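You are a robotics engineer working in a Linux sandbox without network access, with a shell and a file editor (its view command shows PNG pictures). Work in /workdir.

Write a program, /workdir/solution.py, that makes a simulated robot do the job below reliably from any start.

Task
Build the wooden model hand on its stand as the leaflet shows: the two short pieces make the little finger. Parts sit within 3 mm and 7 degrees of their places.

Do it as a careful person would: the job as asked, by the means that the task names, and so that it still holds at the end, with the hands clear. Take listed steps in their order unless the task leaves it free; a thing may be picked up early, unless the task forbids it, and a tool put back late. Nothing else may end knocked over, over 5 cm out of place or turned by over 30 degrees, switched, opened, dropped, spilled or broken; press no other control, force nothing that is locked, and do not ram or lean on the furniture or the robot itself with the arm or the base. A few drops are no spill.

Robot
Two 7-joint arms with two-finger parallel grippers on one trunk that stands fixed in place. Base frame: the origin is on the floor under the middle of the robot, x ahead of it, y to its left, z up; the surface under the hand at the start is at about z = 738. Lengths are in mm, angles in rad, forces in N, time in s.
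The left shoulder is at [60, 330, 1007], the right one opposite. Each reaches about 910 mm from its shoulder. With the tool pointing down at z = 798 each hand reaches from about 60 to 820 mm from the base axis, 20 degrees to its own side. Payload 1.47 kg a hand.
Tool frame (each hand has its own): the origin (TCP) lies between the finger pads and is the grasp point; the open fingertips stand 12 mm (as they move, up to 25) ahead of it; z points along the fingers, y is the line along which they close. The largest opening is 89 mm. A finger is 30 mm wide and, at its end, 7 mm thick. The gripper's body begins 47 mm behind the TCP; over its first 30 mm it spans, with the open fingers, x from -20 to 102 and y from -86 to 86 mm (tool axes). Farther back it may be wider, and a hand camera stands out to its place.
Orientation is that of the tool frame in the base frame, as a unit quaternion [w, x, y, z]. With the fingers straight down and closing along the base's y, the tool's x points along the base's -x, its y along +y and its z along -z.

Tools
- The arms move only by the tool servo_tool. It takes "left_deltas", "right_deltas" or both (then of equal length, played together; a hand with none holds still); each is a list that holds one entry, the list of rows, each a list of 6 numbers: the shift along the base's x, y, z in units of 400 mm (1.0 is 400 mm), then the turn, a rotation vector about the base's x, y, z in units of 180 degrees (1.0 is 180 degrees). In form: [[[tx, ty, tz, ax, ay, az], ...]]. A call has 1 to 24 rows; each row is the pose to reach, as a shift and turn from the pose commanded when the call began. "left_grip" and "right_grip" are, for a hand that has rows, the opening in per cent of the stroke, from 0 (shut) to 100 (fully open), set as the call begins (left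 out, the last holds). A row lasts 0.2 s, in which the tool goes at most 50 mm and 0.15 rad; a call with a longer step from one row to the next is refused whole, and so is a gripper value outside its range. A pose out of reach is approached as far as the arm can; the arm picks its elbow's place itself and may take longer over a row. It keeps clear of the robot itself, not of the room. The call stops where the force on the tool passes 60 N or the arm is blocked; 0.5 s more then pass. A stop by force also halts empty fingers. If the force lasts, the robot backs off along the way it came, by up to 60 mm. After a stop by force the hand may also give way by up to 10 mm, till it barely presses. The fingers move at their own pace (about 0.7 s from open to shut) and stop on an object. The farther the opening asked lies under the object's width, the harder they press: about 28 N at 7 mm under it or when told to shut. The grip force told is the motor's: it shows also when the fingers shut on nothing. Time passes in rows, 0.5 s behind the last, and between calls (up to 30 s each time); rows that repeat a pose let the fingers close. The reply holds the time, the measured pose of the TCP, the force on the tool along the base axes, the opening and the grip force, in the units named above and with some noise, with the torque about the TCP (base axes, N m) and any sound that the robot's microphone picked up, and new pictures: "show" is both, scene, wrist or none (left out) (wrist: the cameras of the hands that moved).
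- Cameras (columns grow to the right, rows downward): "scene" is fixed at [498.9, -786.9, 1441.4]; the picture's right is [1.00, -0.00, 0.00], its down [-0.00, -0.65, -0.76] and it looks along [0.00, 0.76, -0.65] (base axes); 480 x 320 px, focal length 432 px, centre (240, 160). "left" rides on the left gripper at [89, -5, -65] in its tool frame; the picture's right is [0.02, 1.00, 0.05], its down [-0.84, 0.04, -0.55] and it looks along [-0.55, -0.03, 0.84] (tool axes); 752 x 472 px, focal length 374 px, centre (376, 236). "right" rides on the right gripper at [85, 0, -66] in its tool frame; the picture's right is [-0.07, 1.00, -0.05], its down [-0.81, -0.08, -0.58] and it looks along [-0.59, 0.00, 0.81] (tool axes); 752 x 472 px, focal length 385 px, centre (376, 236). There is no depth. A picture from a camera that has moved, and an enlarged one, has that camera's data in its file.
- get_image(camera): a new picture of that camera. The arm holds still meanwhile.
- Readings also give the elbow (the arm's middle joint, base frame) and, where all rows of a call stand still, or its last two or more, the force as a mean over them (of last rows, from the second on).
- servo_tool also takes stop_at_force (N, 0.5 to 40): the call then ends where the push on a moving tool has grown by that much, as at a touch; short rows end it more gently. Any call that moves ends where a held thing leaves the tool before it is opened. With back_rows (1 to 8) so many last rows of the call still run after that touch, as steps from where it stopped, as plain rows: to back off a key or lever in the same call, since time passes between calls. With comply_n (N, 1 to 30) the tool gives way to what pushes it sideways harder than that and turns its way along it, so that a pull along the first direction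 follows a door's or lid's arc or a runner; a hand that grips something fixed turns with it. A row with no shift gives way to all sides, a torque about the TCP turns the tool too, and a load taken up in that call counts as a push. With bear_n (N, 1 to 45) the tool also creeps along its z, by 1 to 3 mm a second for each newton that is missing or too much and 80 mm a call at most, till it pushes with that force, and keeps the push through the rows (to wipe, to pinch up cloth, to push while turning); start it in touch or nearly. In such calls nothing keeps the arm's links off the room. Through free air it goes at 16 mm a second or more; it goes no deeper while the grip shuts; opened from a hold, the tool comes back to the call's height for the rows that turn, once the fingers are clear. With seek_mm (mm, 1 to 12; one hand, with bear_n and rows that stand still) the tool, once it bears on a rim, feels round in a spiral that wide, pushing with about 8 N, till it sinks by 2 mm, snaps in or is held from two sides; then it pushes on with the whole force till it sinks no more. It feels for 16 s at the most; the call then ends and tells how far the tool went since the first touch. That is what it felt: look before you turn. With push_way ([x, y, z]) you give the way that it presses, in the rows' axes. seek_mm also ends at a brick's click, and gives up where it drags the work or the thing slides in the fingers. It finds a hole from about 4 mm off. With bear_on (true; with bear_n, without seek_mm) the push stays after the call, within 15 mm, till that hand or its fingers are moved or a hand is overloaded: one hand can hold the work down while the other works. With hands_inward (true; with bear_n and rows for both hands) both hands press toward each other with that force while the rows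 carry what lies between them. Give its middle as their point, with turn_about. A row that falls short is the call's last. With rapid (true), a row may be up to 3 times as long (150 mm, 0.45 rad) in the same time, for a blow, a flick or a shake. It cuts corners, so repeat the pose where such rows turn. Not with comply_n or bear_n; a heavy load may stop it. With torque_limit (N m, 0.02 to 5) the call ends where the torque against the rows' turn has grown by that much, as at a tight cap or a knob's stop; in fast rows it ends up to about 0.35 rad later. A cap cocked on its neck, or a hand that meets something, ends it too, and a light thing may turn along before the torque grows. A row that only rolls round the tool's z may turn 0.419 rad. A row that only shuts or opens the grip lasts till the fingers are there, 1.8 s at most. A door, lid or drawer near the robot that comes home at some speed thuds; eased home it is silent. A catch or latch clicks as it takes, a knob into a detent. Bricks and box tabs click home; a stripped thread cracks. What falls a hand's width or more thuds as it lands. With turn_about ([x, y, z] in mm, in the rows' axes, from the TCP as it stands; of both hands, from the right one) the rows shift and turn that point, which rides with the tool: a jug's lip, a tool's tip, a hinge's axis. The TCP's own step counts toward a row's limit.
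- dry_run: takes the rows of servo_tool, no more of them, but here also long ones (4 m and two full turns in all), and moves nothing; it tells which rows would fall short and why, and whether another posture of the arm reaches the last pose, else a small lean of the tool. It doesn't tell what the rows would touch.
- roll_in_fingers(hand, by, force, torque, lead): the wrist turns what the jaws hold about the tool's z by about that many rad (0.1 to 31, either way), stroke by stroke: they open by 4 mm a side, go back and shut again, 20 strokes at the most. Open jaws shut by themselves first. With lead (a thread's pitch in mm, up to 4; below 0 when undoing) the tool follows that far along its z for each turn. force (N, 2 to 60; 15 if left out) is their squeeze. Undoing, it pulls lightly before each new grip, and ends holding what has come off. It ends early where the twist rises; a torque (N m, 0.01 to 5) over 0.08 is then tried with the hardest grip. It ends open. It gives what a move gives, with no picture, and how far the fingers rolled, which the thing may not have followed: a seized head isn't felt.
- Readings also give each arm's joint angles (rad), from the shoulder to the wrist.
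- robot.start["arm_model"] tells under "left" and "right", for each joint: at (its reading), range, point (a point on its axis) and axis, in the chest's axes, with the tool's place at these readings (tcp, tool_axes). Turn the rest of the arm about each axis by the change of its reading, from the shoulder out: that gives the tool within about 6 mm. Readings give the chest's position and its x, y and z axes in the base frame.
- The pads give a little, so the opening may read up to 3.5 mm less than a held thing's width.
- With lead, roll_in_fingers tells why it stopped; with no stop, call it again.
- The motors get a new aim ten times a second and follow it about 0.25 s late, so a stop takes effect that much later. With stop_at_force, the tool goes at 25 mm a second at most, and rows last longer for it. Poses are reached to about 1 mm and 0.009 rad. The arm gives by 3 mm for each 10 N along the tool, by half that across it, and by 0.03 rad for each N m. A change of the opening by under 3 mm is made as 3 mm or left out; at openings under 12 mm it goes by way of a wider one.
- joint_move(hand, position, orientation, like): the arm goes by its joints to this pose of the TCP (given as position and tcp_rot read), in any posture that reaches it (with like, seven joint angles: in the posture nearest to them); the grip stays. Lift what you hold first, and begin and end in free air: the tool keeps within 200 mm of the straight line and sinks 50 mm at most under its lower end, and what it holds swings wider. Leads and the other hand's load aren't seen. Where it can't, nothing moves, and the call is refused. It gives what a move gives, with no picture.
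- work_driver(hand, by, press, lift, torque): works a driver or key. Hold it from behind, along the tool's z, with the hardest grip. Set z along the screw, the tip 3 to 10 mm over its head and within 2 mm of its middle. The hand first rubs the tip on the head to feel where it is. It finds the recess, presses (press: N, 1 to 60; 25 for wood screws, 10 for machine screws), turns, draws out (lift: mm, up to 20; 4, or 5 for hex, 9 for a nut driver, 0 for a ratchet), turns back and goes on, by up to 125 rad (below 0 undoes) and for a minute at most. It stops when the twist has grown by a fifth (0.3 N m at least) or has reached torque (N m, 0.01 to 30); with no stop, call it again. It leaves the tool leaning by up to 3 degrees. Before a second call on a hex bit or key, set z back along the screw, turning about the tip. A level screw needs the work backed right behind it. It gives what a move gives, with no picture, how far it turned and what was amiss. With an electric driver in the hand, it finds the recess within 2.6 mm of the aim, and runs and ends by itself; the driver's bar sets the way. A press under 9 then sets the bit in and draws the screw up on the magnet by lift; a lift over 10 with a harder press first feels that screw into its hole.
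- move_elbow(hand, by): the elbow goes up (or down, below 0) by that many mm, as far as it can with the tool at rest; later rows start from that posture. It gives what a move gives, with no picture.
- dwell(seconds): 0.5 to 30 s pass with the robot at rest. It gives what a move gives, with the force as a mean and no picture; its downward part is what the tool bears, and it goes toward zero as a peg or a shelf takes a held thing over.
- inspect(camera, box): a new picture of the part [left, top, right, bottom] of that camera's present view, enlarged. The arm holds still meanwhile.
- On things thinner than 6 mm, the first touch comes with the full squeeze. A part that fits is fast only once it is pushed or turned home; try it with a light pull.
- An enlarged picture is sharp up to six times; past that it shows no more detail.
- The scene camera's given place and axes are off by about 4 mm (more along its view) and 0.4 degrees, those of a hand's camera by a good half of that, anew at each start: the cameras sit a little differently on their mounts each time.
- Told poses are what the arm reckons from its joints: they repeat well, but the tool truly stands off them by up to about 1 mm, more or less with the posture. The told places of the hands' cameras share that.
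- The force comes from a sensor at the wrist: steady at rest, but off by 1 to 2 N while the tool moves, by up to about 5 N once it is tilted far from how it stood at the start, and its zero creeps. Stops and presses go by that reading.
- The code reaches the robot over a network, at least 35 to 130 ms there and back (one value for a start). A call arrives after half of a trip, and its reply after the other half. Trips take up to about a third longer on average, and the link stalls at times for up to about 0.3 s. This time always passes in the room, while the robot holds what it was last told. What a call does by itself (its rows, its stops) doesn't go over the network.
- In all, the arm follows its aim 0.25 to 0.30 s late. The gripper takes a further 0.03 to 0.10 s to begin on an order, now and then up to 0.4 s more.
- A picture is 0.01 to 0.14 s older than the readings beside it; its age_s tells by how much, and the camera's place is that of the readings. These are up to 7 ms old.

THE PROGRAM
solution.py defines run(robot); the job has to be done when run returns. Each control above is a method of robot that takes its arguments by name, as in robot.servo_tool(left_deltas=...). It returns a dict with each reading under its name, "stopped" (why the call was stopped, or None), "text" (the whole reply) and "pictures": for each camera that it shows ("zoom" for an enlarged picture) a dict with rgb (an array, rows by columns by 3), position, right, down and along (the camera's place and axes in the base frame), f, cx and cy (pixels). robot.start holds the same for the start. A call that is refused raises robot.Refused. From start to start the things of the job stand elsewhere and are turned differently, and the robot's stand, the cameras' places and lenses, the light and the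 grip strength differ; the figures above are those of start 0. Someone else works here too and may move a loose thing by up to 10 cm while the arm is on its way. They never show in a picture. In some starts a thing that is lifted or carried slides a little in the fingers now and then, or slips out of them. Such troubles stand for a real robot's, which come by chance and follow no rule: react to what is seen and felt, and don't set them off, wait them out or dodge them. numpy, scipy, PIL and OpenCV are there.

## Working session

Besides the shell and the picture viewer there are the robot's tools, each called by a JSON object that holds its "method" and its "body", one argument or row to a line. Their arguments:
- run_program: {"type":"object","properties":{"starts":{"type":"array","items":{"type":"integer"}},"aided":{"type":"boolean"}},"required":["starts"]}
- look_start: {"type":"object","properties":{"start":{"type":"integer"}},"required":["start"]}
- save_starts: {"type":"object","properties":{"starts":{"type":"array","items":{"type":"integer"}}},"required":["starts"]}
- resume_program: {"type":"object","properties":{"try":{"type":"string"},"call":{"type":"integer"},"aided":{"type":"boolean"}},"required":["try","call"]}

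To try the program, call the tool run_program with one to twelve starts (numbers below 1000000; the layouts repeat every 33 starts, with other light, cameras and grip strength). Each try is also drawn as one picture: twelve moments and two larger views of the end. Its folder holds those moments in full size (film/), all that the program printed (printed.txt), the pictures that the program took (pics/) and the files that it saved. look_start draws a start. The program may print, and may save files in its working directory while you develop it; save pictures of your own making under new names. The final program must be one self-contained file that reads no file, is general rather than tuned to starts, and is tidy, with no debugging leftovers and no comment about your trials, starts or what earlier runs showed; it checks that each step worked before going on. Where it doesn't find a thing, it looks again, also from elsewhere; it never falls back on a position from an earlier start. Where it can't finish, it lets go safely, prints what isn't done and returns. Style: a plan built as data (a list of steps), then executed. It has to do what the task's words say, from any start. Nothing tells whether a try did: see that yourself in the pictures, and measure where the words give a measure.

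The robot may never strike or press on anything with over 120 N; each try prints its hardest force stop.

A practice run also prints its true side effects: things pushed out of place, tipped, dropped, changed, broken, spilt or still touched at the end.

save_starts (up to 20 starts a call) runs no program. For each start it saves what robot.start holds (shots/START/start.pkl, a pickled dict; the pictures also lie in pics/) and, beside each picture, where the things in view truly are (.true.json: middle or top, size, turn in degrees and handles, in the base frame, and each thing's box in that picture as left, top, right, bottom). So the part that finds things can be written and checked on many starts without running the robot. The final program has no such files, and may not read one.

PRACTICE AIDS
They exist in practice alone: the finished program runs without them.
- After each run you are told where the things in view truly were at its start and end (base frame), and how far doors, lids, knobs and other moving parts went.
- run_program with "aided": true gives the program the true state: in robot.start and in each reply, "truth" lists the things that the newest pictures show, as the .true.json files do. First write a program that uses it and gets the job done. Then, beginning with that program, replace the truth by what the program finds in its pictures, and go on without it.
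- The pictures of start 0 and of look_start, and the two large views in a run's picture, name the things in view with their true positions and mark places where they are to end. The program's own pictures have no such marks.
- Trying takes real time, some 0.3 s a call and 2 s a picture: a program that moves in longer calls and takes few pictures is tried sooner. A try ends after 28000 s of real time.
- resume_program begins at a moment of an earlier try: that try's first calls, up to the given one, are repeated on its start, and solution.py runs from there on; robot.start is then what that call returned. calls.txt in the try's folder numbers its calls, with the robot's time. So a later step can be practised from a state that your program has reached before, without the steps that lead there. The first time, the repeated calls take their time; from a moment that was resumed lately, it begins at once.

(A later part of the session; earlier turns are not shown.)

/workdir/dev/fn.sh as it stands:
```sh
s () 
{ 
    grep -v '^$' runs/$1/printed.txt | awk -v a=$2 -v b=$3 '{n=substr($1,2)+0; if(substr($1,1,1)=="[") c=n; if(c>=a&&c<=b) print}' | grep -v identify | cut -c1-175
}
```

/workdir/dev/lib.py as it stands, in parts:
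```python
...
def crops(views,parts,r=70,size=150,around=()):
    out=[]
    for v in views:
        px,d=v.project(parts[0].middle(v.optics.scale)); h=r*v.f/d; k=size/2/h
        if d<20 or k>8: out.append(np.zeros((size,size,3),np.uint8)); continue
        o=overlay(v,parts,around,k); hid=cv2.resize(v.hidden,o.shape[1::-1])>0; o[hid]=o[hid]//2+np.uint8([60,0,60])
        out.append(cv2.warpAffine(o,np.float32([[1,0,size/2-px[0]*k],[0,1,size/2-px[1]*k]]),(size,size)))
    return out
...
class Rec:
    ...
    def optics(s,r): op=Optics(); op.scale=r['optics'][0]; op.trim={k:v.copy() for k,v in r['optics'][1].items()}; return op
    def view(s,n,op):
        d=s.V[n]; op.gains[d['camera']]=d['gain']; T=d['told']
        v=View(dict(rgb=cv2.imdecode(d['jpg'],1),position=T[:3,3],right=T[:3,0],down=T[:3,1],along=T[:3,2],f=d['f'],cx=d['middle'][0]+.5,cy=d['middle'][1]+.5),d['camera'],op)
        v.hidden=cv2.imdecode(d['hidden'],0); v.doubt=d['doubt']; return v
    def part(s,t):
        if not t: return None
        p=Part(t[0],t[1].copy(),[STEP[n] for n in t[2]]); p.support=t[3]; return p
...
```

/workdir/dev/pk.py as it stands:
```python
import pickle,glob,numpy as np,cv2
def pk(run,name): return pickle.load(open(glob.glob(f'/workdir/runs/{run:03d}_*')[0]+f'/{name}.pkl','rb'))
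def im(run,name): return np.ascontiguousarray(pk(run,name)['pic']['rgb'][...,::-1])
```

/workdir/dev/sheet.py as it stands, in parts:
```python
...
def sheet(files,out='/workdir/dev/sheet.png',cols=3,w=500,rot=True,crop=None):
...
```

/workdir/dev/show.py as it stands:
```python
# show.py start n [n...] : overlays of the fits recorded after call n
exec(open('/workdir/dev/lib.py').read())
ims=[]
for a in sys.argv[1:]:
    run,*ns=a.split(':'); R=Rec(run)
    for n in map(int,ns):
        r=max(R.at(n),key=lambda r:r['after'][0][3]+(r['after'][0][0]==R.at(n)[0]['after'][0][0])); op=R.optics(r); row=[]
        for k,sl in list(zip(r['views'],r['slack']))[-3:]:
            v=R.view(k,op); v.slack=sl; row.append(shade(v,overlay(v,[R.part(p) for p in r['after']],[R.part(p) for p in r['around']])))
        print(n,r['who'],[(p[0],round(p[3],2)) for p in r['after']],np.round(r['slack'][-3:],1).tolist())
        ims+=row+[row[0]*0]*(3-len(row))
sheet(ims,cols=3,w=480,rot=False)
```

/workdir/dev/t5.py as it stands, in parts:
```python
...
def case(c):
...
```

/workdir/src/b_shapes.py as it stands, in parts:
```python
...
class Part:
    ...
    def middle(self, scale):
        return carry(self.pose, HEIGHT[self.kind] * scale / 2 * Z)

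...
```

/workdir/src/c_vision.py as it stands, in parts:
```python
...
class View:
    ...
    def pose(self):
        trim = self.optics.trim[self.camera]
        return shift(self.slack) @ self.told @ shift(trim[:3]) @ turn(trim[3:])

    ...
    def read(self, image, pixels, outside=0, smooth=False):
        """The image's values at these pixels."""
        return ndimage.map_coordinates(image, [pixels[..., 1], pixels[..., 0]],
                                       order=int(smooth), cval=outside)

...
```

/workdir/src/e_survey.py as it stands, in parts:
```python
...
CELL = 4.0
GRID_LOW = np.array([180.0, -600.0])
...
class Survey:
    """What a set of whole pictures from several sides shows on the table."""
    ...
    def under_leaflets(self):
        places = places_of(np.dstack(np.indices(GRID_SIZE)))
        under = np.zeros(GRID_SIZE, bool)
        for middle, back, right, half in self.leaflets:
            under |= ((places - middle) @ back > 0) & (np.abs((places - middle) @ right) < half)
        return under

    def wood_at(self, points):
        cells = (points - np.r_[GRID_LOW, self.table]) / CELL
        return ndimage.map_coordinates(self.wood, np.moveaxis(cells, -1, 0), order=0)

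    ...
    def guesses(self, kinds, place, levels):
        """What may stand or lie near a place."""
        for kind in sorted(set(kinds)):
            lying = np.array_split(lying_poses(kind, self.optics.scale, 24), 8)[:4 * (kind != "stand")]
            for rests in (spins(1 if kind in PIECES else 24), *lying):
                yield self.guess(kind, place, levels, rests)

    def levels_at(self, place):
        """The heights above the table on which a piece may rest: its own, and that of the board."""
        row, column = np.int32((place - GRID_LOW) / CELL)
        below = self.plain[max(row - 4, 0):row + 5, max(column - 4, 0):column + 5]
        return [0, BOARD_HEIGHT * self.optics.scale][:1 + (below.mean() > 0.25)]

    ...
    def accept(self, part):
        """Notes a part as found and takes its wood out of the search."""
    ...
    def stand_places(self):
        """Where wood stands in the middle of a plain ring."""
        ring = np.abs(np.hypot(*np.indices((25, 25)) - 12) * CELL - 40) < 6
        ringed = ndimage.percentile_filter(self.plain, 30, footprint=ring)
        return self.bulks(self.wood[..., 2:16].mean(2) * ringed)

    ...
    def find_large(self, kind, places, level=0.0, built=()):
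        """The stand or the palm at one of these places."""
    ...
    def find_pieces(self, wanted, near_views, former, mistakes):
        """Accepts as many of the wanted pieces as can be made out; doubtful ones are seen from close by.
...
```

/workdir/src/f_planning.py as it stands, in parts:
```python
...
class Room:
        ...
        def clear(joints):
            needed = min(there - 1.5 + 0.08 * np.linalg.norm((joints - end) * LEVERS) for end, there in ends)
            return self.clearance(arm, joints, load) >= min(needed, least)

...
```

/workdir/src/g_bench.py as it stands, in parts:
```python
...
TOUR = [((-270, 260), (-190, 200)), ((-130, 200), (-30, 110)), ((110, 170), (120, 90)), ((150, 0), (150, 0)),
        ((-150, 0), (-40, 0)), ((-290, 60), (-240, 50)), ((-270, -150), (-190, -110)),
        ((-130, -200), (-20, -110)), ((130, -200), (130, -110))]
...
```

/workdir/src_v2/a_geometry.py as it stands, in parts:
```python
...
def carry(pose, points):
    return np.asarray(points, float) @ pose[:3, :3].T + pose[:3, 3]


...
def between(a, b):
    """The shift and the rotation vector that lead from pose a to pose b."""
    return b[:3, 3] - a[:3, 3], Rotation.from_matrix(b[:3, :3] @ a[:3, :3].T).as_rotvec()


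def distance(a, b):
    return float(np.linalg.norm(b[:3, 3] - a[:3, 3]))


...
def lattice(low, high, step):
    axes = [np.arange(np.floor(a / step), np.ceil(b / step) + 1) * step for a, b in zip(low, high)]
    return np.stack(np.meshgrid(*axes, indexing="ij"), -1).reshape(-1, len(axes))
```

```bash
cd /workdir && python3 dev/sum.py 20; ls runs/020_start211; df -h . | tail -1
```

```text
== 020_start208 [472 t675 c157] END The hand is built. | surveys 3 merit 1.28 id 0.86@93 pick 0.82@238 held 0.73@309 base 0.81@309 sits 0.04@225 rests 1 watch 3
     [99 t188 c64]   STOP joint_move None stopped (right hand): the held thing left the tool; the commanded pose is now the measured on
     [99 t188 c64]   SOUND heard: thud
     thumb: the thumb is no longer in the fingers
     [158 t295 c102]   STOP servo_tool 3 stopped in row 4 (left hand): force
     index finger's joint: the long joint is no longer where it was
     [339 t519 c141]   STOP servo_tool 9 stopped in row 7 (left hand): force
     [340 t523 c141]   STOP servo_tool None stopped in row 2 (left hand): it sank and bears again, or is held from two sides; the comma
     [340 t523 c141]   SEEK
== 020_start209 [359 t482 c109] END The hand is built. | surveys 1 merit 1.31 id 0.84@87 pick 0.81@120 held 0.70@131 base 0.79@224 sits 0.79@353 rests 0 watch 1
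== 020_start211 [484 t809 c205] END The hand is built. | surveys 3 merit 1.3 id 0.60@95 pick 0.43@127 held 0.56@349 base 0.59@232 sits 0.07@288 rests 0 watch 11
     palm: the stand is no longer where it was
     little finger's joint: the long tip is no longer where it was
== 020_start212 [353 t512 c93] END The hand is built. | surveys 1 merit 1.25 id 0.87@60 pick 0.66@63 held 0.79@69 base 0.69@99 sits 0.75@111 rests 0 watch 1
== 020_start213 [368 t566 c127] END The hand is built. | surveys 1 merit 1.19 id 0.81@123 pick 0.80@126 held 0.67@230 base 0.78@107 sits 0.75@362 rests 0 watch 2
     [189 t320 c90]   REFUSED joint_move was refused: it found no way there; nothing moved right [574.9, 22.6, 1143.0] [1.121, 0.555, -
== 020_start214 [374 t535 c115] END The hand is built. | surveys 1 merit 1.17 id 0.84@152 pick 0.84@155 held 0.56@162 base 0.76@77 sits 0.82@144 rests 0 watch 3
     [79 t142 c42]   STOP servo_tool 9 stopped in row 8 (right hand): force
     [80 t152 c42]   STOP servo_tool None stopped in row 2 (right hand): it sank and bears again, or is held from two sides; the comman
     [80 t152 c42]   SEEK
     [322 t462 c102]   REFUSED joint_move was refused: it found no way there; nothing moved left [482.4, -15.2, 866.6] [0.581, 0.426, 0
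== 020_start215 [414 t613 c117] END The hand is built. | surveys 2 merit 1.34 id 0.81@246 pick 0.68@249 held 0.66@161 base 0.72@255 sits 0.01@343 rests 0 watch 3
     [201 t301 c70]   STOP servo_tool 9 stopped in row 8 (left hand): force
     [202 t319 c70]   SEEK
     [309 t450 c86]   STOP joint_move None stopped (left hand): the held thing left the tool; the commanded pose is now the measured on
     ring finger's tip: the long tip is no longer in the fingers
     [337 t497 c96]   REFUSED joint_move was refused: it found no way there; nothing moved right [439.8, -276.7, 880.0] [0.112, -0.197,
     [409 t601 c116]   REFUSED joint_move was refused: it found no way there; nothing moved right [440.9, -274.0, 881.3] [0.066, -0.204
== 020_start217 [402 t600 c129] END The hand is built. | surveys 2 merit 1.3 id 0.87@95 pick 0.82@98 held 0.59@384 base 0.76@199 sits 0.66@264 rests 0 watch 3
     palm: the stand is no longer where it was
== 020_start218 [547 t875 c255] END The hand is built. | surveys 4 merit 1.17 id 0.74@150 pick 0.56@153 held 0.43@164 base 0.76@169 sits 0.13@482 rests 0 watch 8
     ring finger's joint: no long joint is in sight
     ring finger's joint: no long joint is in sight
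     [452 t721 c226]   STOP joint_move None stopped (left hand): the held thing left the tool; the commanded pose is now the measured o
     [452 t721 c226]   SOUND heard: thud
     ring finger's tip: the long tip is no longer in the fingers
== 020_start234 [583 t952 c244] END The hand is built. | surveys 3 merit 1.11 id 0.58@489 pick 0.75@248 held 0.53@563 base 0.79@260 sits 0.03@406 rests 1 watch 4
     [133 t239 c84]   REFUSED joint_move was refused: it found no way there; nothing moved left [703.3, 16.5, 862.4] [0.405, 0.639, 0.0
     [201 t318 c91]   STOP servo_tool 9 stopped in row 8 (left hand): force
     [202 t322 c91]   STOP servo_tool None stopped in row 2 (left hand): it sank and bears again, or is held from two sides; the comman
     [202 t322 c91]   SEEK
     ring finger's tip: no long tip is in sight
     ring finger's tip: the palm is not in sight
     ring finger's tip: the palm is not in sight
     ring finger's tip: no long tip is in sight
     [506 t828 c221]   STOP servo_tool 3 stopped in row 4 (left hand): force
== 020_start243 [350 t492 c83] END The hand is built. | surveys 1 merit 1.23 id 0.84@83 pick 0.76@86 held 0.66@243 base 0.73@184 sits 0.71@104 rests 0 watch 2
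     [128 t215 c55]   STOP servo_tool 9 stopped in row 6 (right hand): force
     [129 t218 c55]   STOP servo_tool None stopped in row 2 (right hand): it sank and bears again, or is held from two sides; the comma
     [129 t218 c55]   SEEK
calls.txt
film
film.png
printed.txt
rec.pkl
solution.py
/dev/vda        252G  3.7G   78G   5% /
```

View /workdir/runs/020_start211/film.png

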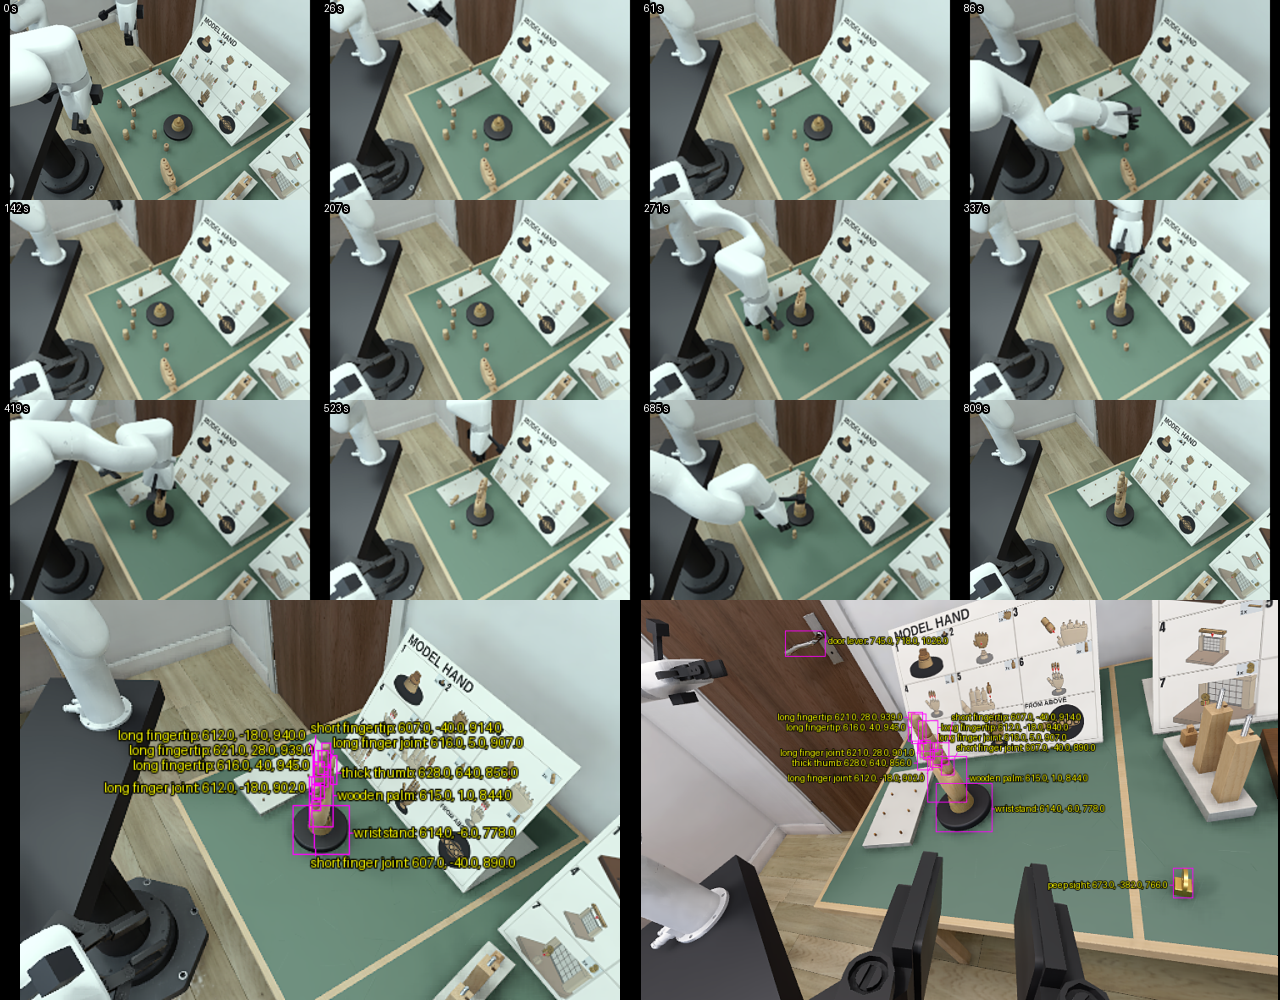

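```bash
cd /workdir && cp -r src src_v3; source dev/fn.sh; s 020_start234 0 128 | grep -v "calibrate" | cut -c1-110; s 020_start234 345 490 | cut -c1-120; cat dev/lib.py | head -60
```

```text
[60 t140 c73]   near rrrl long tip [ 890. -475.  744.] False 0.60
[67 t149 c73]   near rrrl short tip [ 969. -396.  743.] False 0.62
[67 t149 c74]   near rrrl long tip [ 974. -393.  744.] False 0.57
[67 t149 c74]   near rrrl long tip [ 974. -393.  744.] False 0.62
[67 t149 c74]   near rrrl long tip [ 973. -394.  744.] False 0.53
[67 t149 c74]   near rrrl long tip [ 974. -394.  743.] False 0.55
[90 t182 c78] SURVEY table 735.4 
     stand [626. -79. 766.] up 1.0 yaw -85 m0.00 s0.81 
     palm [ 816. -187.  782.] up 1.0 yaw -97 m1.18 s0.82 
     thumb [712.  11. 763.] up 1.0 yaw 0 m1.40 s0.90 
     short tip [699.  87. 754.] up 1.0 yaw 0 m1.39 s0.90 
     long tip [472. -35. 760.] up 1.0 yaw 0 m1.37 s0.92 
     long joint [552.   9. 759.] up 1.0 yaw -0 m1.32 s0.83 
     short joint [638. 138. 754.] up 1.0 yaw -0 m1.26 s0.77 
     long tip [517. -13. 760.] up 1.0 yaw 0 m1.26 s0.80 
     long joint [574. 128. 770.] up 1.0 yaw -0 m1.25 s0.80 
     long joint [518.  45. 771.] up 1.0 yaw 0 m1.22 s0.81
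[90 t182 c79] CHOOSE palm right [ 816. -187.  736.] cost 5.7+1.0+0.6 tcp[-10.6 -14.5 103.9] z[ 0.    0.34 -0.9
[100 t195 c80]   pick r palm 0.82 e115 d[-0.1 -0.2  0. ] r[ 0.   0.  -0.1]
[102 t200 c81]  PUT palm open 0.0 cost 0.6 tcp[610.5 -69.  884.9] z[ 0.34  0.03 -0.94] x [0.9 0.1 0.3]
[106 t204 c81]   sight lrs palm 0.80 e261 d[ 0.3 -0.1 -0.4] r[ 0.  -0.9 -1.4] stand 0.85 e308 d[0.4 0.2 1.8] r
[111 t208 c82]   sight lrs palm 0.81 e265 d[-0.2  0.4 -0.5] r[ 0.2 -0.2 -0.4] stand 0.85 e246 d[-0.1 -0.2 -0.8
[111 t208 c82]   above [ 0.22 18.8   0.01] [-0.2, 0.3, -0.5]
[113 t214 c82]   home [ 1.08 -0.15  0.  ] [-1.0, 0.4, 2.6]
[118 t218 c82]   sits lrs palm 0.85 e379 d[ 0.2 -0.2 -0.9] r[-0.   0.1  0.1] stand 0.89 e255 d[-0.3  0.2 -0.6]
[118 t218 c82] CHOOSE thumb left [712.  11. 737.] cost 0.2+0.0+0.1 tcp[-9.   0.  45.4] z[ 0.64 -0.   -0.77] to
[402 t618 c140]   watch right True [482. -76. 983.]
[406 t618 c140]   sits lrs long tip 0.03 e-53 d[0.6 0.7 0.3] r[-0.1 -0.1 -0. ] palm 0.86 e506 d[-0.4 -0.5  0.3] r[-0.1 -
[416 t662 c171]   near rrrl short tip [1042. -329.  742.] False 0.51
[416 t662 c172]   near rrrl long tip [1041. -332.  742.] False 0.50
[416 t662 c172]   near rrrl long tip [1041. -331.  743.] False 0.51
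[416 t662 c172]   near rrrl long tip [1041. -331.  743.] False 0.51
[440 t698 c175] SURVEY table 735.4 
     stand [627. -79. 765.] up 1.0 yaw -85 m0.87 s0.61 
     palm [627. -79. 826.] up 1.0 yaw -85 m1.07 s0.82 
     short tip [699.  87. 754.] up 1.0 yaw -0 m1.62 s0.89
ring finger's tip: no long tip is in sight
[467 t744 c183]   watch right True [482. -75. 983.]
[471 t744 c184]   sits lrs long tip 0.03 e-54 d[0.7 0.8 0.3] r[ 0.  -0.1  0. ] palm 0.86 e519 d[-0.1 -0.2  0.3] r[-0.1 -
[481 t791 c215]   near lllr long tip [641. 324. 744.] False 0.87
[481 t791 c215]   near lllr long tip [642. 323. 743.] False 0.46
[481 t791 c215]   near lllr long tip [641. 324. 744.] False 0.87
[481 t791 c216]   near lllr long tip [642. 323. 744.] False 0.51
[481 t791 c216]   near lllr long tip [641. 324. 744.] False 0.87
[482 t794 c216] SURVEY table 735.4 
     stand [627. -79. 765.] up 1.0 yaw -85 m0.90 s0.59 
     palm [627. -79. 826.] up 1.0 yaw -85 m1.10 s0.84 
     short tip [699.  87. 754.] up 1.0 yaw -0 m1.63 s0.89 
     long tip [641. 324. 744.] up -0.0 yaw -147 m1.11 s0.87
[482 t794 c218] CHOOSE ring finger's tip left [654. 305. 745.] cost 2.8+1.0+0.0 tcp[-24.6   0.   35.6] z[ 0.87 -0.   -0.
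import glob,sys,time
sys.path.insert(0,'/workdir/dev')
for f in sorted(glob.glob('/workdir/src/[a-y]_*.py')): exec(compile(open(f).read(),f,'exec'))
from pk import *; from sheet import sheet; from tab import load
np.set_printoptions(precision=2,suppress=True,linewidth=170)
KIND={'wrist stand':'stand','wooden palm':'palm','thick thumb':'thumb','long finger joint':'long joint','short finger joint':'short joint','long fingertip':'long tip','short fingertip':'short tip'}
def true_part(t):
    P=shift([*t['centre'][:2],t['foot_top_z'][0]])@turn(Z*np.radians(t['yaw']))
    if 'palm' in t['name']: P=P@shift(X*7.9*t['size'][2]/95)
    return Part(KIND[t['name']],P)
def overlay(v,parts,around=(),k=1):
    o=cv2.resize(np.ascontiguousarray(v.rgb[...,::-1]),None,fx=k,fy=k,interpolation=cv2.INTER_CUBIC)
    for p in parts:
        e=v.edges(p,v.surroundings(p,[*parts,*around]),1.2)
        if e is None: continue
        for (x,y),g,r,t in zip(v.project(e.points)[0],e.gap,e.grain,e.trust):
            cv2.circle(o,(int(((x+.5)*k-.5)*16),int(((y+.5)*k-.5)*16)),14,((255,60,0) if t>.5 else (255,255,0)) if t and abs(g)<0.4+0.8*r else (0,0,255),-1,cv2.LINE_AA,4)
    return o
class _R: pass
def survey_data(L):
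    S=pickle.load(open(glob.glob(f'/workdir/runs/01[1-4]_start{132+L}/survey.pkl')[0],'rb'))
    r=_R(); r.start={**S[0][2],'pictures':{n:p for n,p,_ in S[:3]}}
    link=Link(r); arms={n:Arm(link,n) for n in('left','right')}; op=Optics(); views=[]; T={}
    for n,p,rd in S:
        link.readings=rd; op.balance(n,p['rgb']); v=View(p,n,op)
        for a in arms.values():
            for h,m in a.hulls(): v.paint(v.hidden,h,m)
        views.append(v)
        for t in rd.get('truth') or []:
            if 'centre' in t: T[(t['name'],round(t['centre'][0]/15),round(t['centre'][1]/15))]=t
    U=[]
    for t in T.values():
        if not any(u['name']==t['name'] and np.linalg.norm(np.subtract(u['centre'],t['centre']))<12 for u in U): U.append(t)
    return views,U,arms
def crops(views,parts,r=70,size=150,around=()):
    out=[]
    for v in views:
        px,d=v.project(parts[0].middle(v.optics.scale)); h=r*v.f/d; k=size/2/h
        if d<20 or k>8: out.append(np.zeros((size,size,3),np.uint8)); continue
        o=overlay(v,parts,around,k); hid=cv2.resize(v.hidden,o.shape[1::-1])>0; o[hid]=o[hid]//2+np.uint8([60,0,60])
        out.append(cv2.warpAffine(o,np.float32([[1,0,size/2-px[0]*k],[0,1,size/2-px[1]*k]]),(size,size)))
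    return out
STEP={s.name:s for s in PLAN}
class Rec:
    def __init__(s,run):
        s.dir=sorted(glob.glob(f'/workdir/runs/{run}' if '_' in str(run) else f'/workdir/runs/*_start{run}'))[-1]; s.start,s.recs,s.V=pickle.load(open(s.dir+'/rec.pkl','rb'))
    def at(s,n,who=None): return [r for r in s.recs if r['n']==n and (r['who']==who if who else r['who'] not in('state','tour'))]
    def optics(s,r): op=Optics(); op.scale=r['optics'][0]; op.trim={k:v.copy() for k,v in r['optics'][1].items()}; return op
    def view(s,n,op):
        d=s.V[n]; op.gains[d['camera']]=d['gain']; T=d['told']
        v=View(dict(rgb=cv2.imdecode(d['jpg'],1),position=T[:3,3],right=T[:3,0],down=T[:3,1],along=T[:3,2],f=d['f'],cx=d['middle'][0]+.5,cy=d['middle'][1]+.5),d['camera'],op)
        v.hidden=cv2.imdecode(d['hidden'],0); v.doubt=d['doubt']; return v
    def part(s,t):
        if not t: return None
        p=Part(t[0],t[1].copy(),[STEP[n] for n in t[2]]); p.support=t[3]; return p
    def builder(s,r):
        rb=_R(); rb.start={**s.start,'pictures':{n:{**p,'rgb':np.zeros(p['rgb'].shape[:2]+(3,),np.uint8)} for n,p in s.start['pictures'].items()}}
        b=Builder(rb); b.link.readings=r['readings']; b.optics=s.optics(r); b.fixtures=r.get('fixtures',b.fixtures); b.table,b.clutter,b.spots=r['table'],r['clutter'],r['spots']
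        b.stand,b.hand,b.loose=s.part(r['stand']),s.part(r['hand']),[s.part(p) for p in r['loose']]; b.parks={b.arms[n]:j for n,j in r['parks'].items()}
        for n,(p,g) in r['held'].items(): b.arms[n].held,b.arms[n].grip=s.part(p),Grip(*g)
```

```bash
cd /workdir && cat > dev/t6.py <<'EOF'
# t6.py RUN:TOUR x y kind : why a piece at x y was missed
exec(open('/workdir/dev/t5.py').read().split("if __name__")[0])
c=sys.argv[1]; xy=np.array(sys.argv[2:4],float); kind=sys.argv[4]
views,z,T,large=case(c); op=views[0].optics; S=Survey(views,z); tries=[]; m=S.match
S.match=lambda *a,**k:tries.append(m(*a,**k)) or tries[-1]
for p in large: S.accept(p)
cell=np.int32((xy-GRID_LOW)/CELL+.5); print('top',S.top[tuple(cell)],'inland',S.inland[tuple(cell)],'under',S.under_leaflets()[tuple(cell)],S.leaflets)
print(S.wood[cell[0],cell[1],:14])
w=list(W); [w.remove(s.kind) for p in large for s in p.built]
F=S.find_pieces(w,lambda *a:[],[],[])
seen=[]
for q in sorted(tries,key=merit,reverse=True):
    mid=q.middle(op.scale)
    if all(np.linalg.norm(mid-s)>14 for s in seen) and (len(seen)<len(w)+6 or np.linalg.norm(mid[:2]-xy)<20):
        seen.append(mid); print(q.kind,mid.round(),q.upright,'m%.2f s%.2f e%.0f'%(q.merit,q.support,q.evidence),'<<<' if np.linalg.norm(mid[:2]-xy)<20 else '')
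g=list(S.guesses([kind],xy,S.levels_at(xy))); print([round(x.likeness,2) for x in g]); q=max((m(kind,x.poses) for x in g),key=merit); print('direct',q.middle(op.scale),q.merit,q.support)
sheet(crops(views,[q],r=70,size=200),cols=6,w=200,rot=False)
EOF
python3 dev/t6.py 020_start234:0 641 324 "long tip"; cp dev/sheet.png /tmp/a.png; python3 dev/t6.py 020_start218:0 280 208 "long joint"; python3 -c "
import cv2,numpy as np
a=cv2.imread('/tmp/a.png');b=cv2.imread('dev/sheet.png');cv2.imwrite('dev/sheet.png',np.vstack([a,b]))"
```

```text
top True inland False under False [Leaflet(middle=array([784.91, 110.81]), back=array([0.75, 0.66]), right=array([ 0.66, -0.75]), half=np.float64(231.7486840724028)), Leaflet(middle=array([1030., -114.]), back=array([0.81, 0.58]), right=array([ 0.58, -0.81]), half=np.float64(46.61950201686487))]
[0.5  1.   1.   1.   1.   1.   0.95 0.1  0.02 0.   0.   0.   0.   0.  ]
thumb [712.  11. 763.] True m1.40 s0.90 e270 
short tip [699.  87. 754.] True m1.39 s0.90 e151 
long tip [472. -35. 760.] True m1.37 s0.92 e95 
long joint [552.   9. 759.] True m1.32 s0.83 e178 
short joint [638. 138. 754.] True m1.26 s0.77 e133 
long tip [517. -13. 760.] True m1.26 s0.79 e110 
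long joint [574. 128. 770.] True m1.25 s0.81 e183 
long joint [518.  45. 771.] True m1.22 s0.80 e131 
short tip [ 968. -395.  743.] False m0.96 s0.68 e48 
short tip [ 831. -234.  742.] False m0.91 s0.54 e17 
long tip [641. 325. 744.] False m0.89 s0.70 e138 <<<
short tip [ 791. -272.  741.] False m0.88 s0.51 e29 
short tip [ 701. -357.  741.] False m0.88 s0.52 e31 
short tip [ 780. -282.  741.] False m0.87 s0.50 e27 
short tip [ 969. -413.  742.] False m0.86 s0.59 e35 
long joint [642. 321. 759.] True m0.44 s0.20 e-91 <<<
[np.float32(0.11), np.float32(0.03), np.float32(0.07), np.float32(0.09), np.float32(0.07)]
direct [630.4  334.88 741.49] 0.38493075192335524 0.3386977013981668
top True inland False under False [Leaflet(middle=array([761.96, 283.94]), back=array([0.59, 0.81]), right=array([ 0.81, -0.59]), half=np.float64(214.24332483329485)), Leaflet(middle=array([1017.33,  159.18]), back=array([0.64, 0.77]), right=array([ 0.77, -0.64]), half=np.float64(53.414224402103784))]
[0.3  0.3  0.3  0.3  0.3  0.3  0.3  0.3  0.3  0.3  0.3  0.31 0.32 0.33]
thumb [733. 214. 758.] True m1.41 s0.93 e277 
long tip [532. 252. 754.] True m1.39 s0.90 e168 
long tip [425.  86. 754.] True m1.39 s0.90 e126 
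long tip [471. 136. 754.] True m1.38 s0.90 e161 
long joint [575. -23. 754.] True m1.37 s0.89 e197 
long joint [661. 253. 753.] True m1.34 s0.85 e192 
short tip [397. 247. 759.] True m1.30 s0.86 e104 
short joint [693. 132. 748.] True m1.30 s0.81 e144 
long tip [1028.   20.  737.] False m1.03 s0.70 e44 
long tip [959. -60. 737.] False m0.92 s0.64 e44 
short tip [813.  29. 735.] False m0.90 s0.53 e32 
short tip [789. -11. 735.] False m0.89 s0.54 e30 
short tip [955. -81. 737.] False m0.89 s0.61 e35 
long tip [1033. -147.  738.] False m0.88 s0.60 e32 
short tip [ 886. -200.  737.] False m0.87 s0.58 e32 
long joint [280. 207. 752.] True m0.82 s0.71 e57 <<<
long joint [281. 209. 738.] False m0.37 s0.27 e-20 <<<
[np.float32(0.44), np.float32(0.25), np.float32(0.24), np.float32(0.26), np.float32(0.25)]
direct [280.31 206.94 752.36] 0.7872494145627265 0.6660483091469054
```

View /workdir/dev/sheet.png

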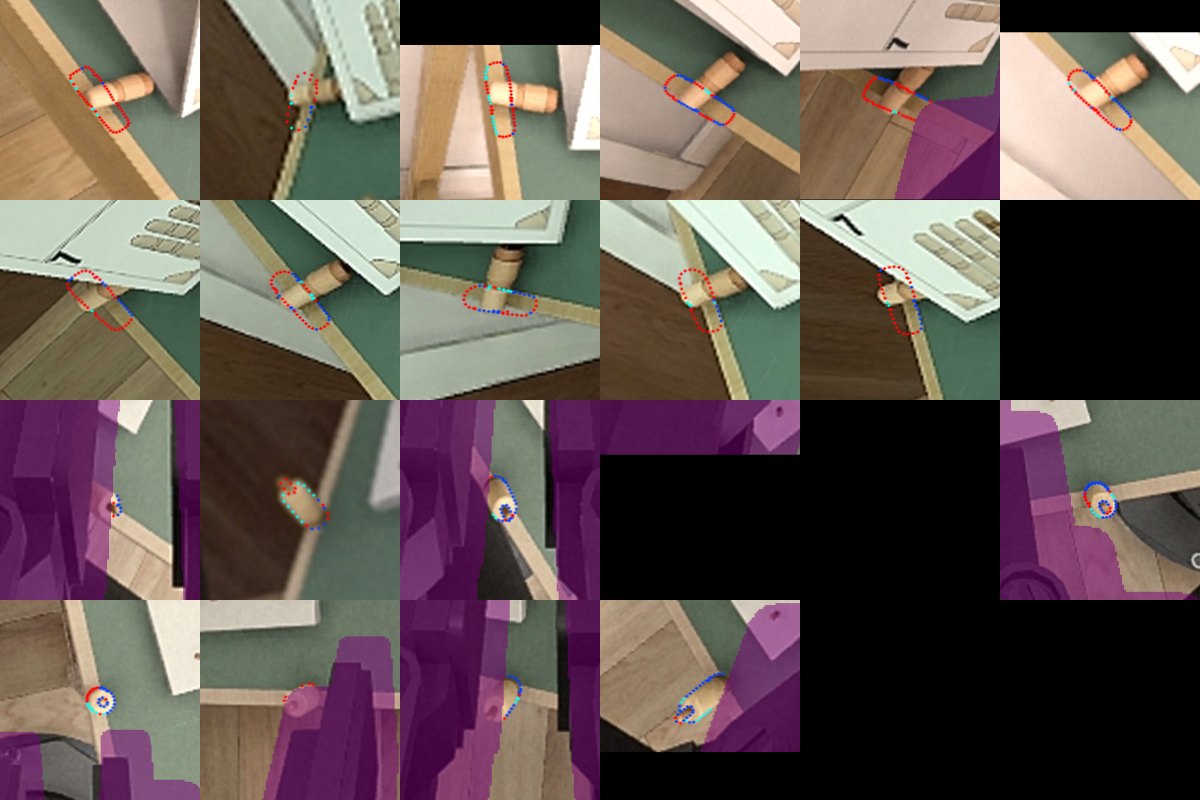

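```bash
cd /workdir && cat dev/st.py; cat > dev/t7.py <<'EOF'
# t7.py RUN : hand finding on all later tours
exec(open('/workdir/dev/lib.py').read())
for run in sys.argv[1:]:
  R=Rec(run)
  for k,t in enumerate([r for r in R.recs if r['who']=='tour']):
    st=[r for r in R.recs if r['who']=='state' and r['n']<t['n']]
    if not st or not st[-1]['hand']: continue
    st=st[-1]; op=R.optics(st); views=[R.view(n,op) for n in t['views']]; S=Survey(views,st['table']); H=R.part(st['hand'])
    tries=[]; m=S.match; S.match=lambda *a,**k:tries.append(m(*a,**k)) or tries[-1]
    stand=S.find_large('stand',S.stand_places()); tries.clear()
    w=S.wood_at(carry(stand.pose, lattice([-4, -4, 76], [4, 4, 104], 4))).mean()
    try: S.find_large('palm',[stand.pose[:2,3]],op.scale*46.2,H.built)
    except Setback as e: print(e)
    print(run,k,len(views),'stand %.2f d%.1f wood %.2f'%(stand.merit,distance(stand.pose,st['stand'][1]),w),[(round(float(q.merit),2),round(distance(q.pose,H.pose)),round(np.degrees(np.linalg.norm(between(q.pose,H.pose)[1])))) for q in tries])
EOF
python3 dev/t7.py 020_start234 020_start218 020_start208 020_start211 020_start215; source dev/fn.sh; s 020_start208 100 232 | cut -c1-130
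```

```text
import sys; sys.path.insert(0,'dev')
from lib import *
rows=[]
for run in sys.argv[1:]:
  R=Rec(run); st=[r for r in R.recs if r['who']=='state'][-1]; op=R.optics(st); p=st['stand'][1][:2,3]
  for t in [r for r in R.recs if r['who']=='tour'][1:5]:
    S=Survey([R.view(n,op) for n in t['views']],st['table']); P=S.stand_places(); d=np.linalg.norm(P-p,axis=1)
    G=[next(S.guesses(['stand'],q,[0])) for q in P]; g=G[d.argmin()]; m=S.match('stand',g.poses)
    print(run,t['n'],len(t['views']),d.argmin(),d.min().round(),'lik %.2f'%g.likeness,'off',np.linalg.norm(g.poses[0][:2,3]-p).round(),'merit %.2f'%m.merit,np.linalg.norm(m.pose[:2,3]-p).round(),'true lik %.2f'%S.likeness('stand',st['stand'][1][None])[0],np.round([x.likeness for x in G],2))
the palm is not in sight
020_start234 1 11 stand 0.84 d0.4 wood 1.00 [(0.42, 12, 22), (0.27, 46, 146), (0.24, 45, 153), (0.24, 51, 139), (0.23, 47, 163)]
the palm is not in sight
020_start234 2 11 stand 0.91 d0.3 wood 1.00 [(0.43, 8, 17), (0.28, 51, 148), (0.23, 46, 153), (0.25, 47, 137), (0.23, 48, 162)]
020_start234 3 11 stand 0.87 d0.5 wood 1.00 [(1.07, 0, 0), (0.25, 49, 147), (0.22, 48, 162), (0.23, 53, 138), (0.23, 47, 154), (1.07, 0, 0)]
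020_start234 4 11 stand 0.90 d1.0 wood 1.00 [(1.09, 0, 0), (0.27, 49, 148), (0.26, 48, 137), (0.24, 47, 153), (0.21, 48, 162), (1.09, 0, 0)]
020_start218 1 11 stand 0.95 d0.5 wood 1.00 [(1.09, 1, 0), (0.28, 39, 102), (0.26, 39, 104), (0.23, 45, 145), (0.24, 44, 101), (1.09, 1, 0)]
020_start218 2 11 stand 0.99 d0.4 wood 1.00 [(1.14, 0, 0), (0.27, 38, 97), (0.25, 43, 105), (0.23, 42, 100), (0.2, 45, 146), (1.14, 0, 0)]
020_start218 3 11 stand 0.94 d0.4 wood 1.00 [(1.14, 1, 0), (0.25, 38, 100), (0.22, 46, 105), (0.2, 44, 143), (0.24, 43, 100), (1.14, 1, 0)]
020_start208 1 11 stand 1.06 d0.4 wood 1.00 [(1.22, 0, 0), (0.27, 37, 98), (0.25, 46, 155), (0.26, 60, 138), (0.21, 43, 95), (1.22, 0, 0)]
020_start208 2 11 stand 1.01 d0.6 wood 1.00 [(1.25, 0, 0), (0.24, 39, 103), (0.22, 39, 110), (0.22, 48, 146), (0.22, 55, 94), (1.25, 1, 0)]
020_start211 2 11 stand 1.00 d2.3 wood 1.00 [(1.13, 1, 0), (0.25, 54, 147), (0.25, 53, 159), (0.21, 49, 151), (0.21, 55, 144), (1.13, 1, 0)]
020_start215 1 11 stand 0.98 d0.5 wood 1.00 [(1.19, 1, 0), (0.26, 42, 101), (0.23, 37, 104), (0.21, 37, 104), (0.2, 45, 122), (1.19, 1, 0)]
[127 t232 c71]   watch left True [506. -13. 941.]
[131 t232 c71]   sits lrs thumb 0.05 e-101 d[ 0.8  1.2 -1.2] r[-0. -0. -0.] palm 0.93 e417 d[ 0.3  0.2 -0.4] r[-0.1  0.  -0. ]
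[133 t238 c96] SURVEY table 744.1 
     stand [621. 113. 775.] up 1.0 yaw 142 m1.07 s0.70 
     palm [621. 113. 836.] up 1.0 yaw 142 m1.22 s0.82 
     long tip [798. 123. 769.] up 1.0 yaw 0 m1.67 s0.94 
     long tip [549.  78. 769.] up 1.0 yaw 0 m1.65 s0.92 
     short tip [458.  21. 763.] up 1.0 yaw 0 m1.64 s0.91 
     long joint [502.  64. 768.] up 1.0 yaw 0 m1.62 s0.88 
     long tip [570. 272. 769.] up 1.0 yaw 0 m1.61 s0.87 
     long joint [588. -51. 768.] up 1.0 yaw 0 m1.60 s0.87 
     short joint [506. 189. 773.] up 1.0 yaw -0 m1.56 s0.82 
     long joint [484. 249. 779.] up 1.0 yaw -0 m1.53 s0.83 
     thumb [746. 123. 756.] up -0.0 yaw 117 m1.40 s0.93
[133 t238 c98] CHOOSE thumb left [721. 110. 757.] cost 3.1+1.2+0.3 tcp[-24.1   0.   38.9] z[ 0.94 -0.    0.34] to [520. -36. 778.]
[144 t277 c100]   pick l thumb 0.95 e84 d[0.4 0.2 0.1] r[0.  0.  0.3]
[146 t281 c102]  PUT None open -2.3 cost 0.3 tcp[520.  -36.2 778.2] z[ 0.   -0.31 -0.95] x [ 0.  -1.   0.3]
[151 t288 c102]   sight lrs thumb 0.85 e42 d[ 0.  -0.1 -0.1] r[ 0.  0. -0.]
[156 t292 c102]   sight lrs thumb 0.92 e38 d[-0.2  0.1  0. ] r[ 0.  -0.   0.1]
[156 t292 c102]   above [0.42 4.56 0.  ] [1.1, -0.1, -0.1]
[158 t295 c102]   STOP servo_tool 3 stopped in row 4 (left hand): the force on the tool changed by as much as was asked; the comma
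[158 t295 c102]   home [0.17 1.36 0.  ] [0.7, 0.0, 0.4]
[160 t299 c103] CHOOSE thumb left [520.   3. 755.] cost 1.6+0.3+0.3 tcp[-20.4   0.   46.7] z[ 1. -0. -0.] to [665.  53. 866.]
[170 t307 c104]   pick l thumb 0.93 e72 d[ 0.1 -0.1  0.2] r[ 0.  0. -0.]
[173 t312 c104]  PUT thumb open -2.0 cost 0.3 tcp[664.9  53.9 865.8] z[ 0.76  0.63 -0.14] x [ 0.4 -0.4  0.8]
[178 t317 c104]   sight lrs thumb 0.89 e48 d[ 0.  0. -0.] r[-0.  0.  0.] palm 0.85 e126 d[ 0.1 -1.   0.6] r[-0.1 -0.2  0.1]
[183 t321 c105]   sight lrs thumb 0.80 e36 d[ 0.  -0.1 -0.1] r[-0.2  0.1  0.1] palm 0.91 e78 d[-0.1  0.4  0.1] r[ 0.1 -0.   0. ]
[183 t321 c105]   above [ 0.64 15.    0.01] [-1.7, 2.6, -6.0]
[185 t326 c105]   home [ 0.59 -0.33  0.01] [0.0, 1.3, -4.0]
[190 t329 c105]   sits lrs thumb 0.87 e106 d[ 0.  1. -1.] r[0.2 1.5 0.5] palm 0.92 e318 d[-0.7  0.7 -0.9] r[-0.1  0.3  0.8]
[190 t329 c105] CHOOSE index finger's joint left [588. -51. 745.] cost 0.1+0.0+0.9 tcp[-4.1  0.  37.5] z[ 0.34 -0.   -0.94] to [64
index finger's joint: the long joint is no longer where it was
[221 t375 c113]   watch left True [507. -15. 941.]
[225 t375 c113]   sits lrs long joint 0.04 e-105 d[-0.3 -0.4  0.7] r[-0.1  0.2  0. ] palm 0.89 e482 d[ 0.1 -0.6  1. ] r[ 0.5  0.  
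[227 t382 c126] SURVEY table 744.1 
     stand [620. 113. 775.] up 1.0 yaw 143 m1.01 s0.65 
     palm [620. 112. 837.] up 1.0 yaw 143 m1.25 s0.86 
     long tip [798. 123. 769.] up 1.0 yaw -0 m1.67 s0.95 
     long tip [549.  78. 769.] up 1.0 yaw -0 m1.65 s0.92 
     long tip [570. 272. 768.] up 1.0 yaw 0 m1.64 s0.90 
     short tip [457.  21. 762.] up 1.0 yaw 0 m1.64 s0.93 
     long joint [588. -51. 768.] up 1.0 yaw -30 m1.63 s0.90 
     long joint [502.  64. 768.] up 1.0 yaw 0 m1.63 s0.90 
     short joint [506. 189. 773.] up 1.0 yaw -0 m1.60 s0.85 
     long joint [484. 249. 778.] up 1.0 yaw -0 m1.56 s0.86
[227 t382 c126] CHOOSE index finger's joint right [484. 249. 755.] cost 0.6+0.1+0.4 tcp[-9.1  0.  42.3] z[ 0.64 -0.   -0.77] to [6
```

```bash
cd /workdir && python3 dev/show.py 211:95:127:232 218:150:164
```

```text
95 identify [('palm', np.float64(0.6))] [[0.9, -0.4, -0.6], [-0.0, 0.0, 0.0], [1.8, 0.2, -0.1]]
127 pick [('thumb', np.float64(0.43))] [[0.0, 0.0, 0.0]]
232 sight [('long joint', np.float64(0.77)), ('palm', np.float64(0.59))] [[0.9, 1.0, 0.8], [-0.4, -0.0, -0.0], [0.5, 0.1, -0.7]]
150 identify [('long joint', np.float64(0.74))] [[-0.5, 0.1, 0.9], [0.0, 0.0, -0.0], [-0.2, -0.6, 0.0]]
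164 sight [('long joint', np.float64(0.46)), ('palm', np.float64(0.84))] [[0.1, 0.6, 0.1], [-0.1, -0.0, 0.0], [-0.5, 0.6, 0.1]]
```

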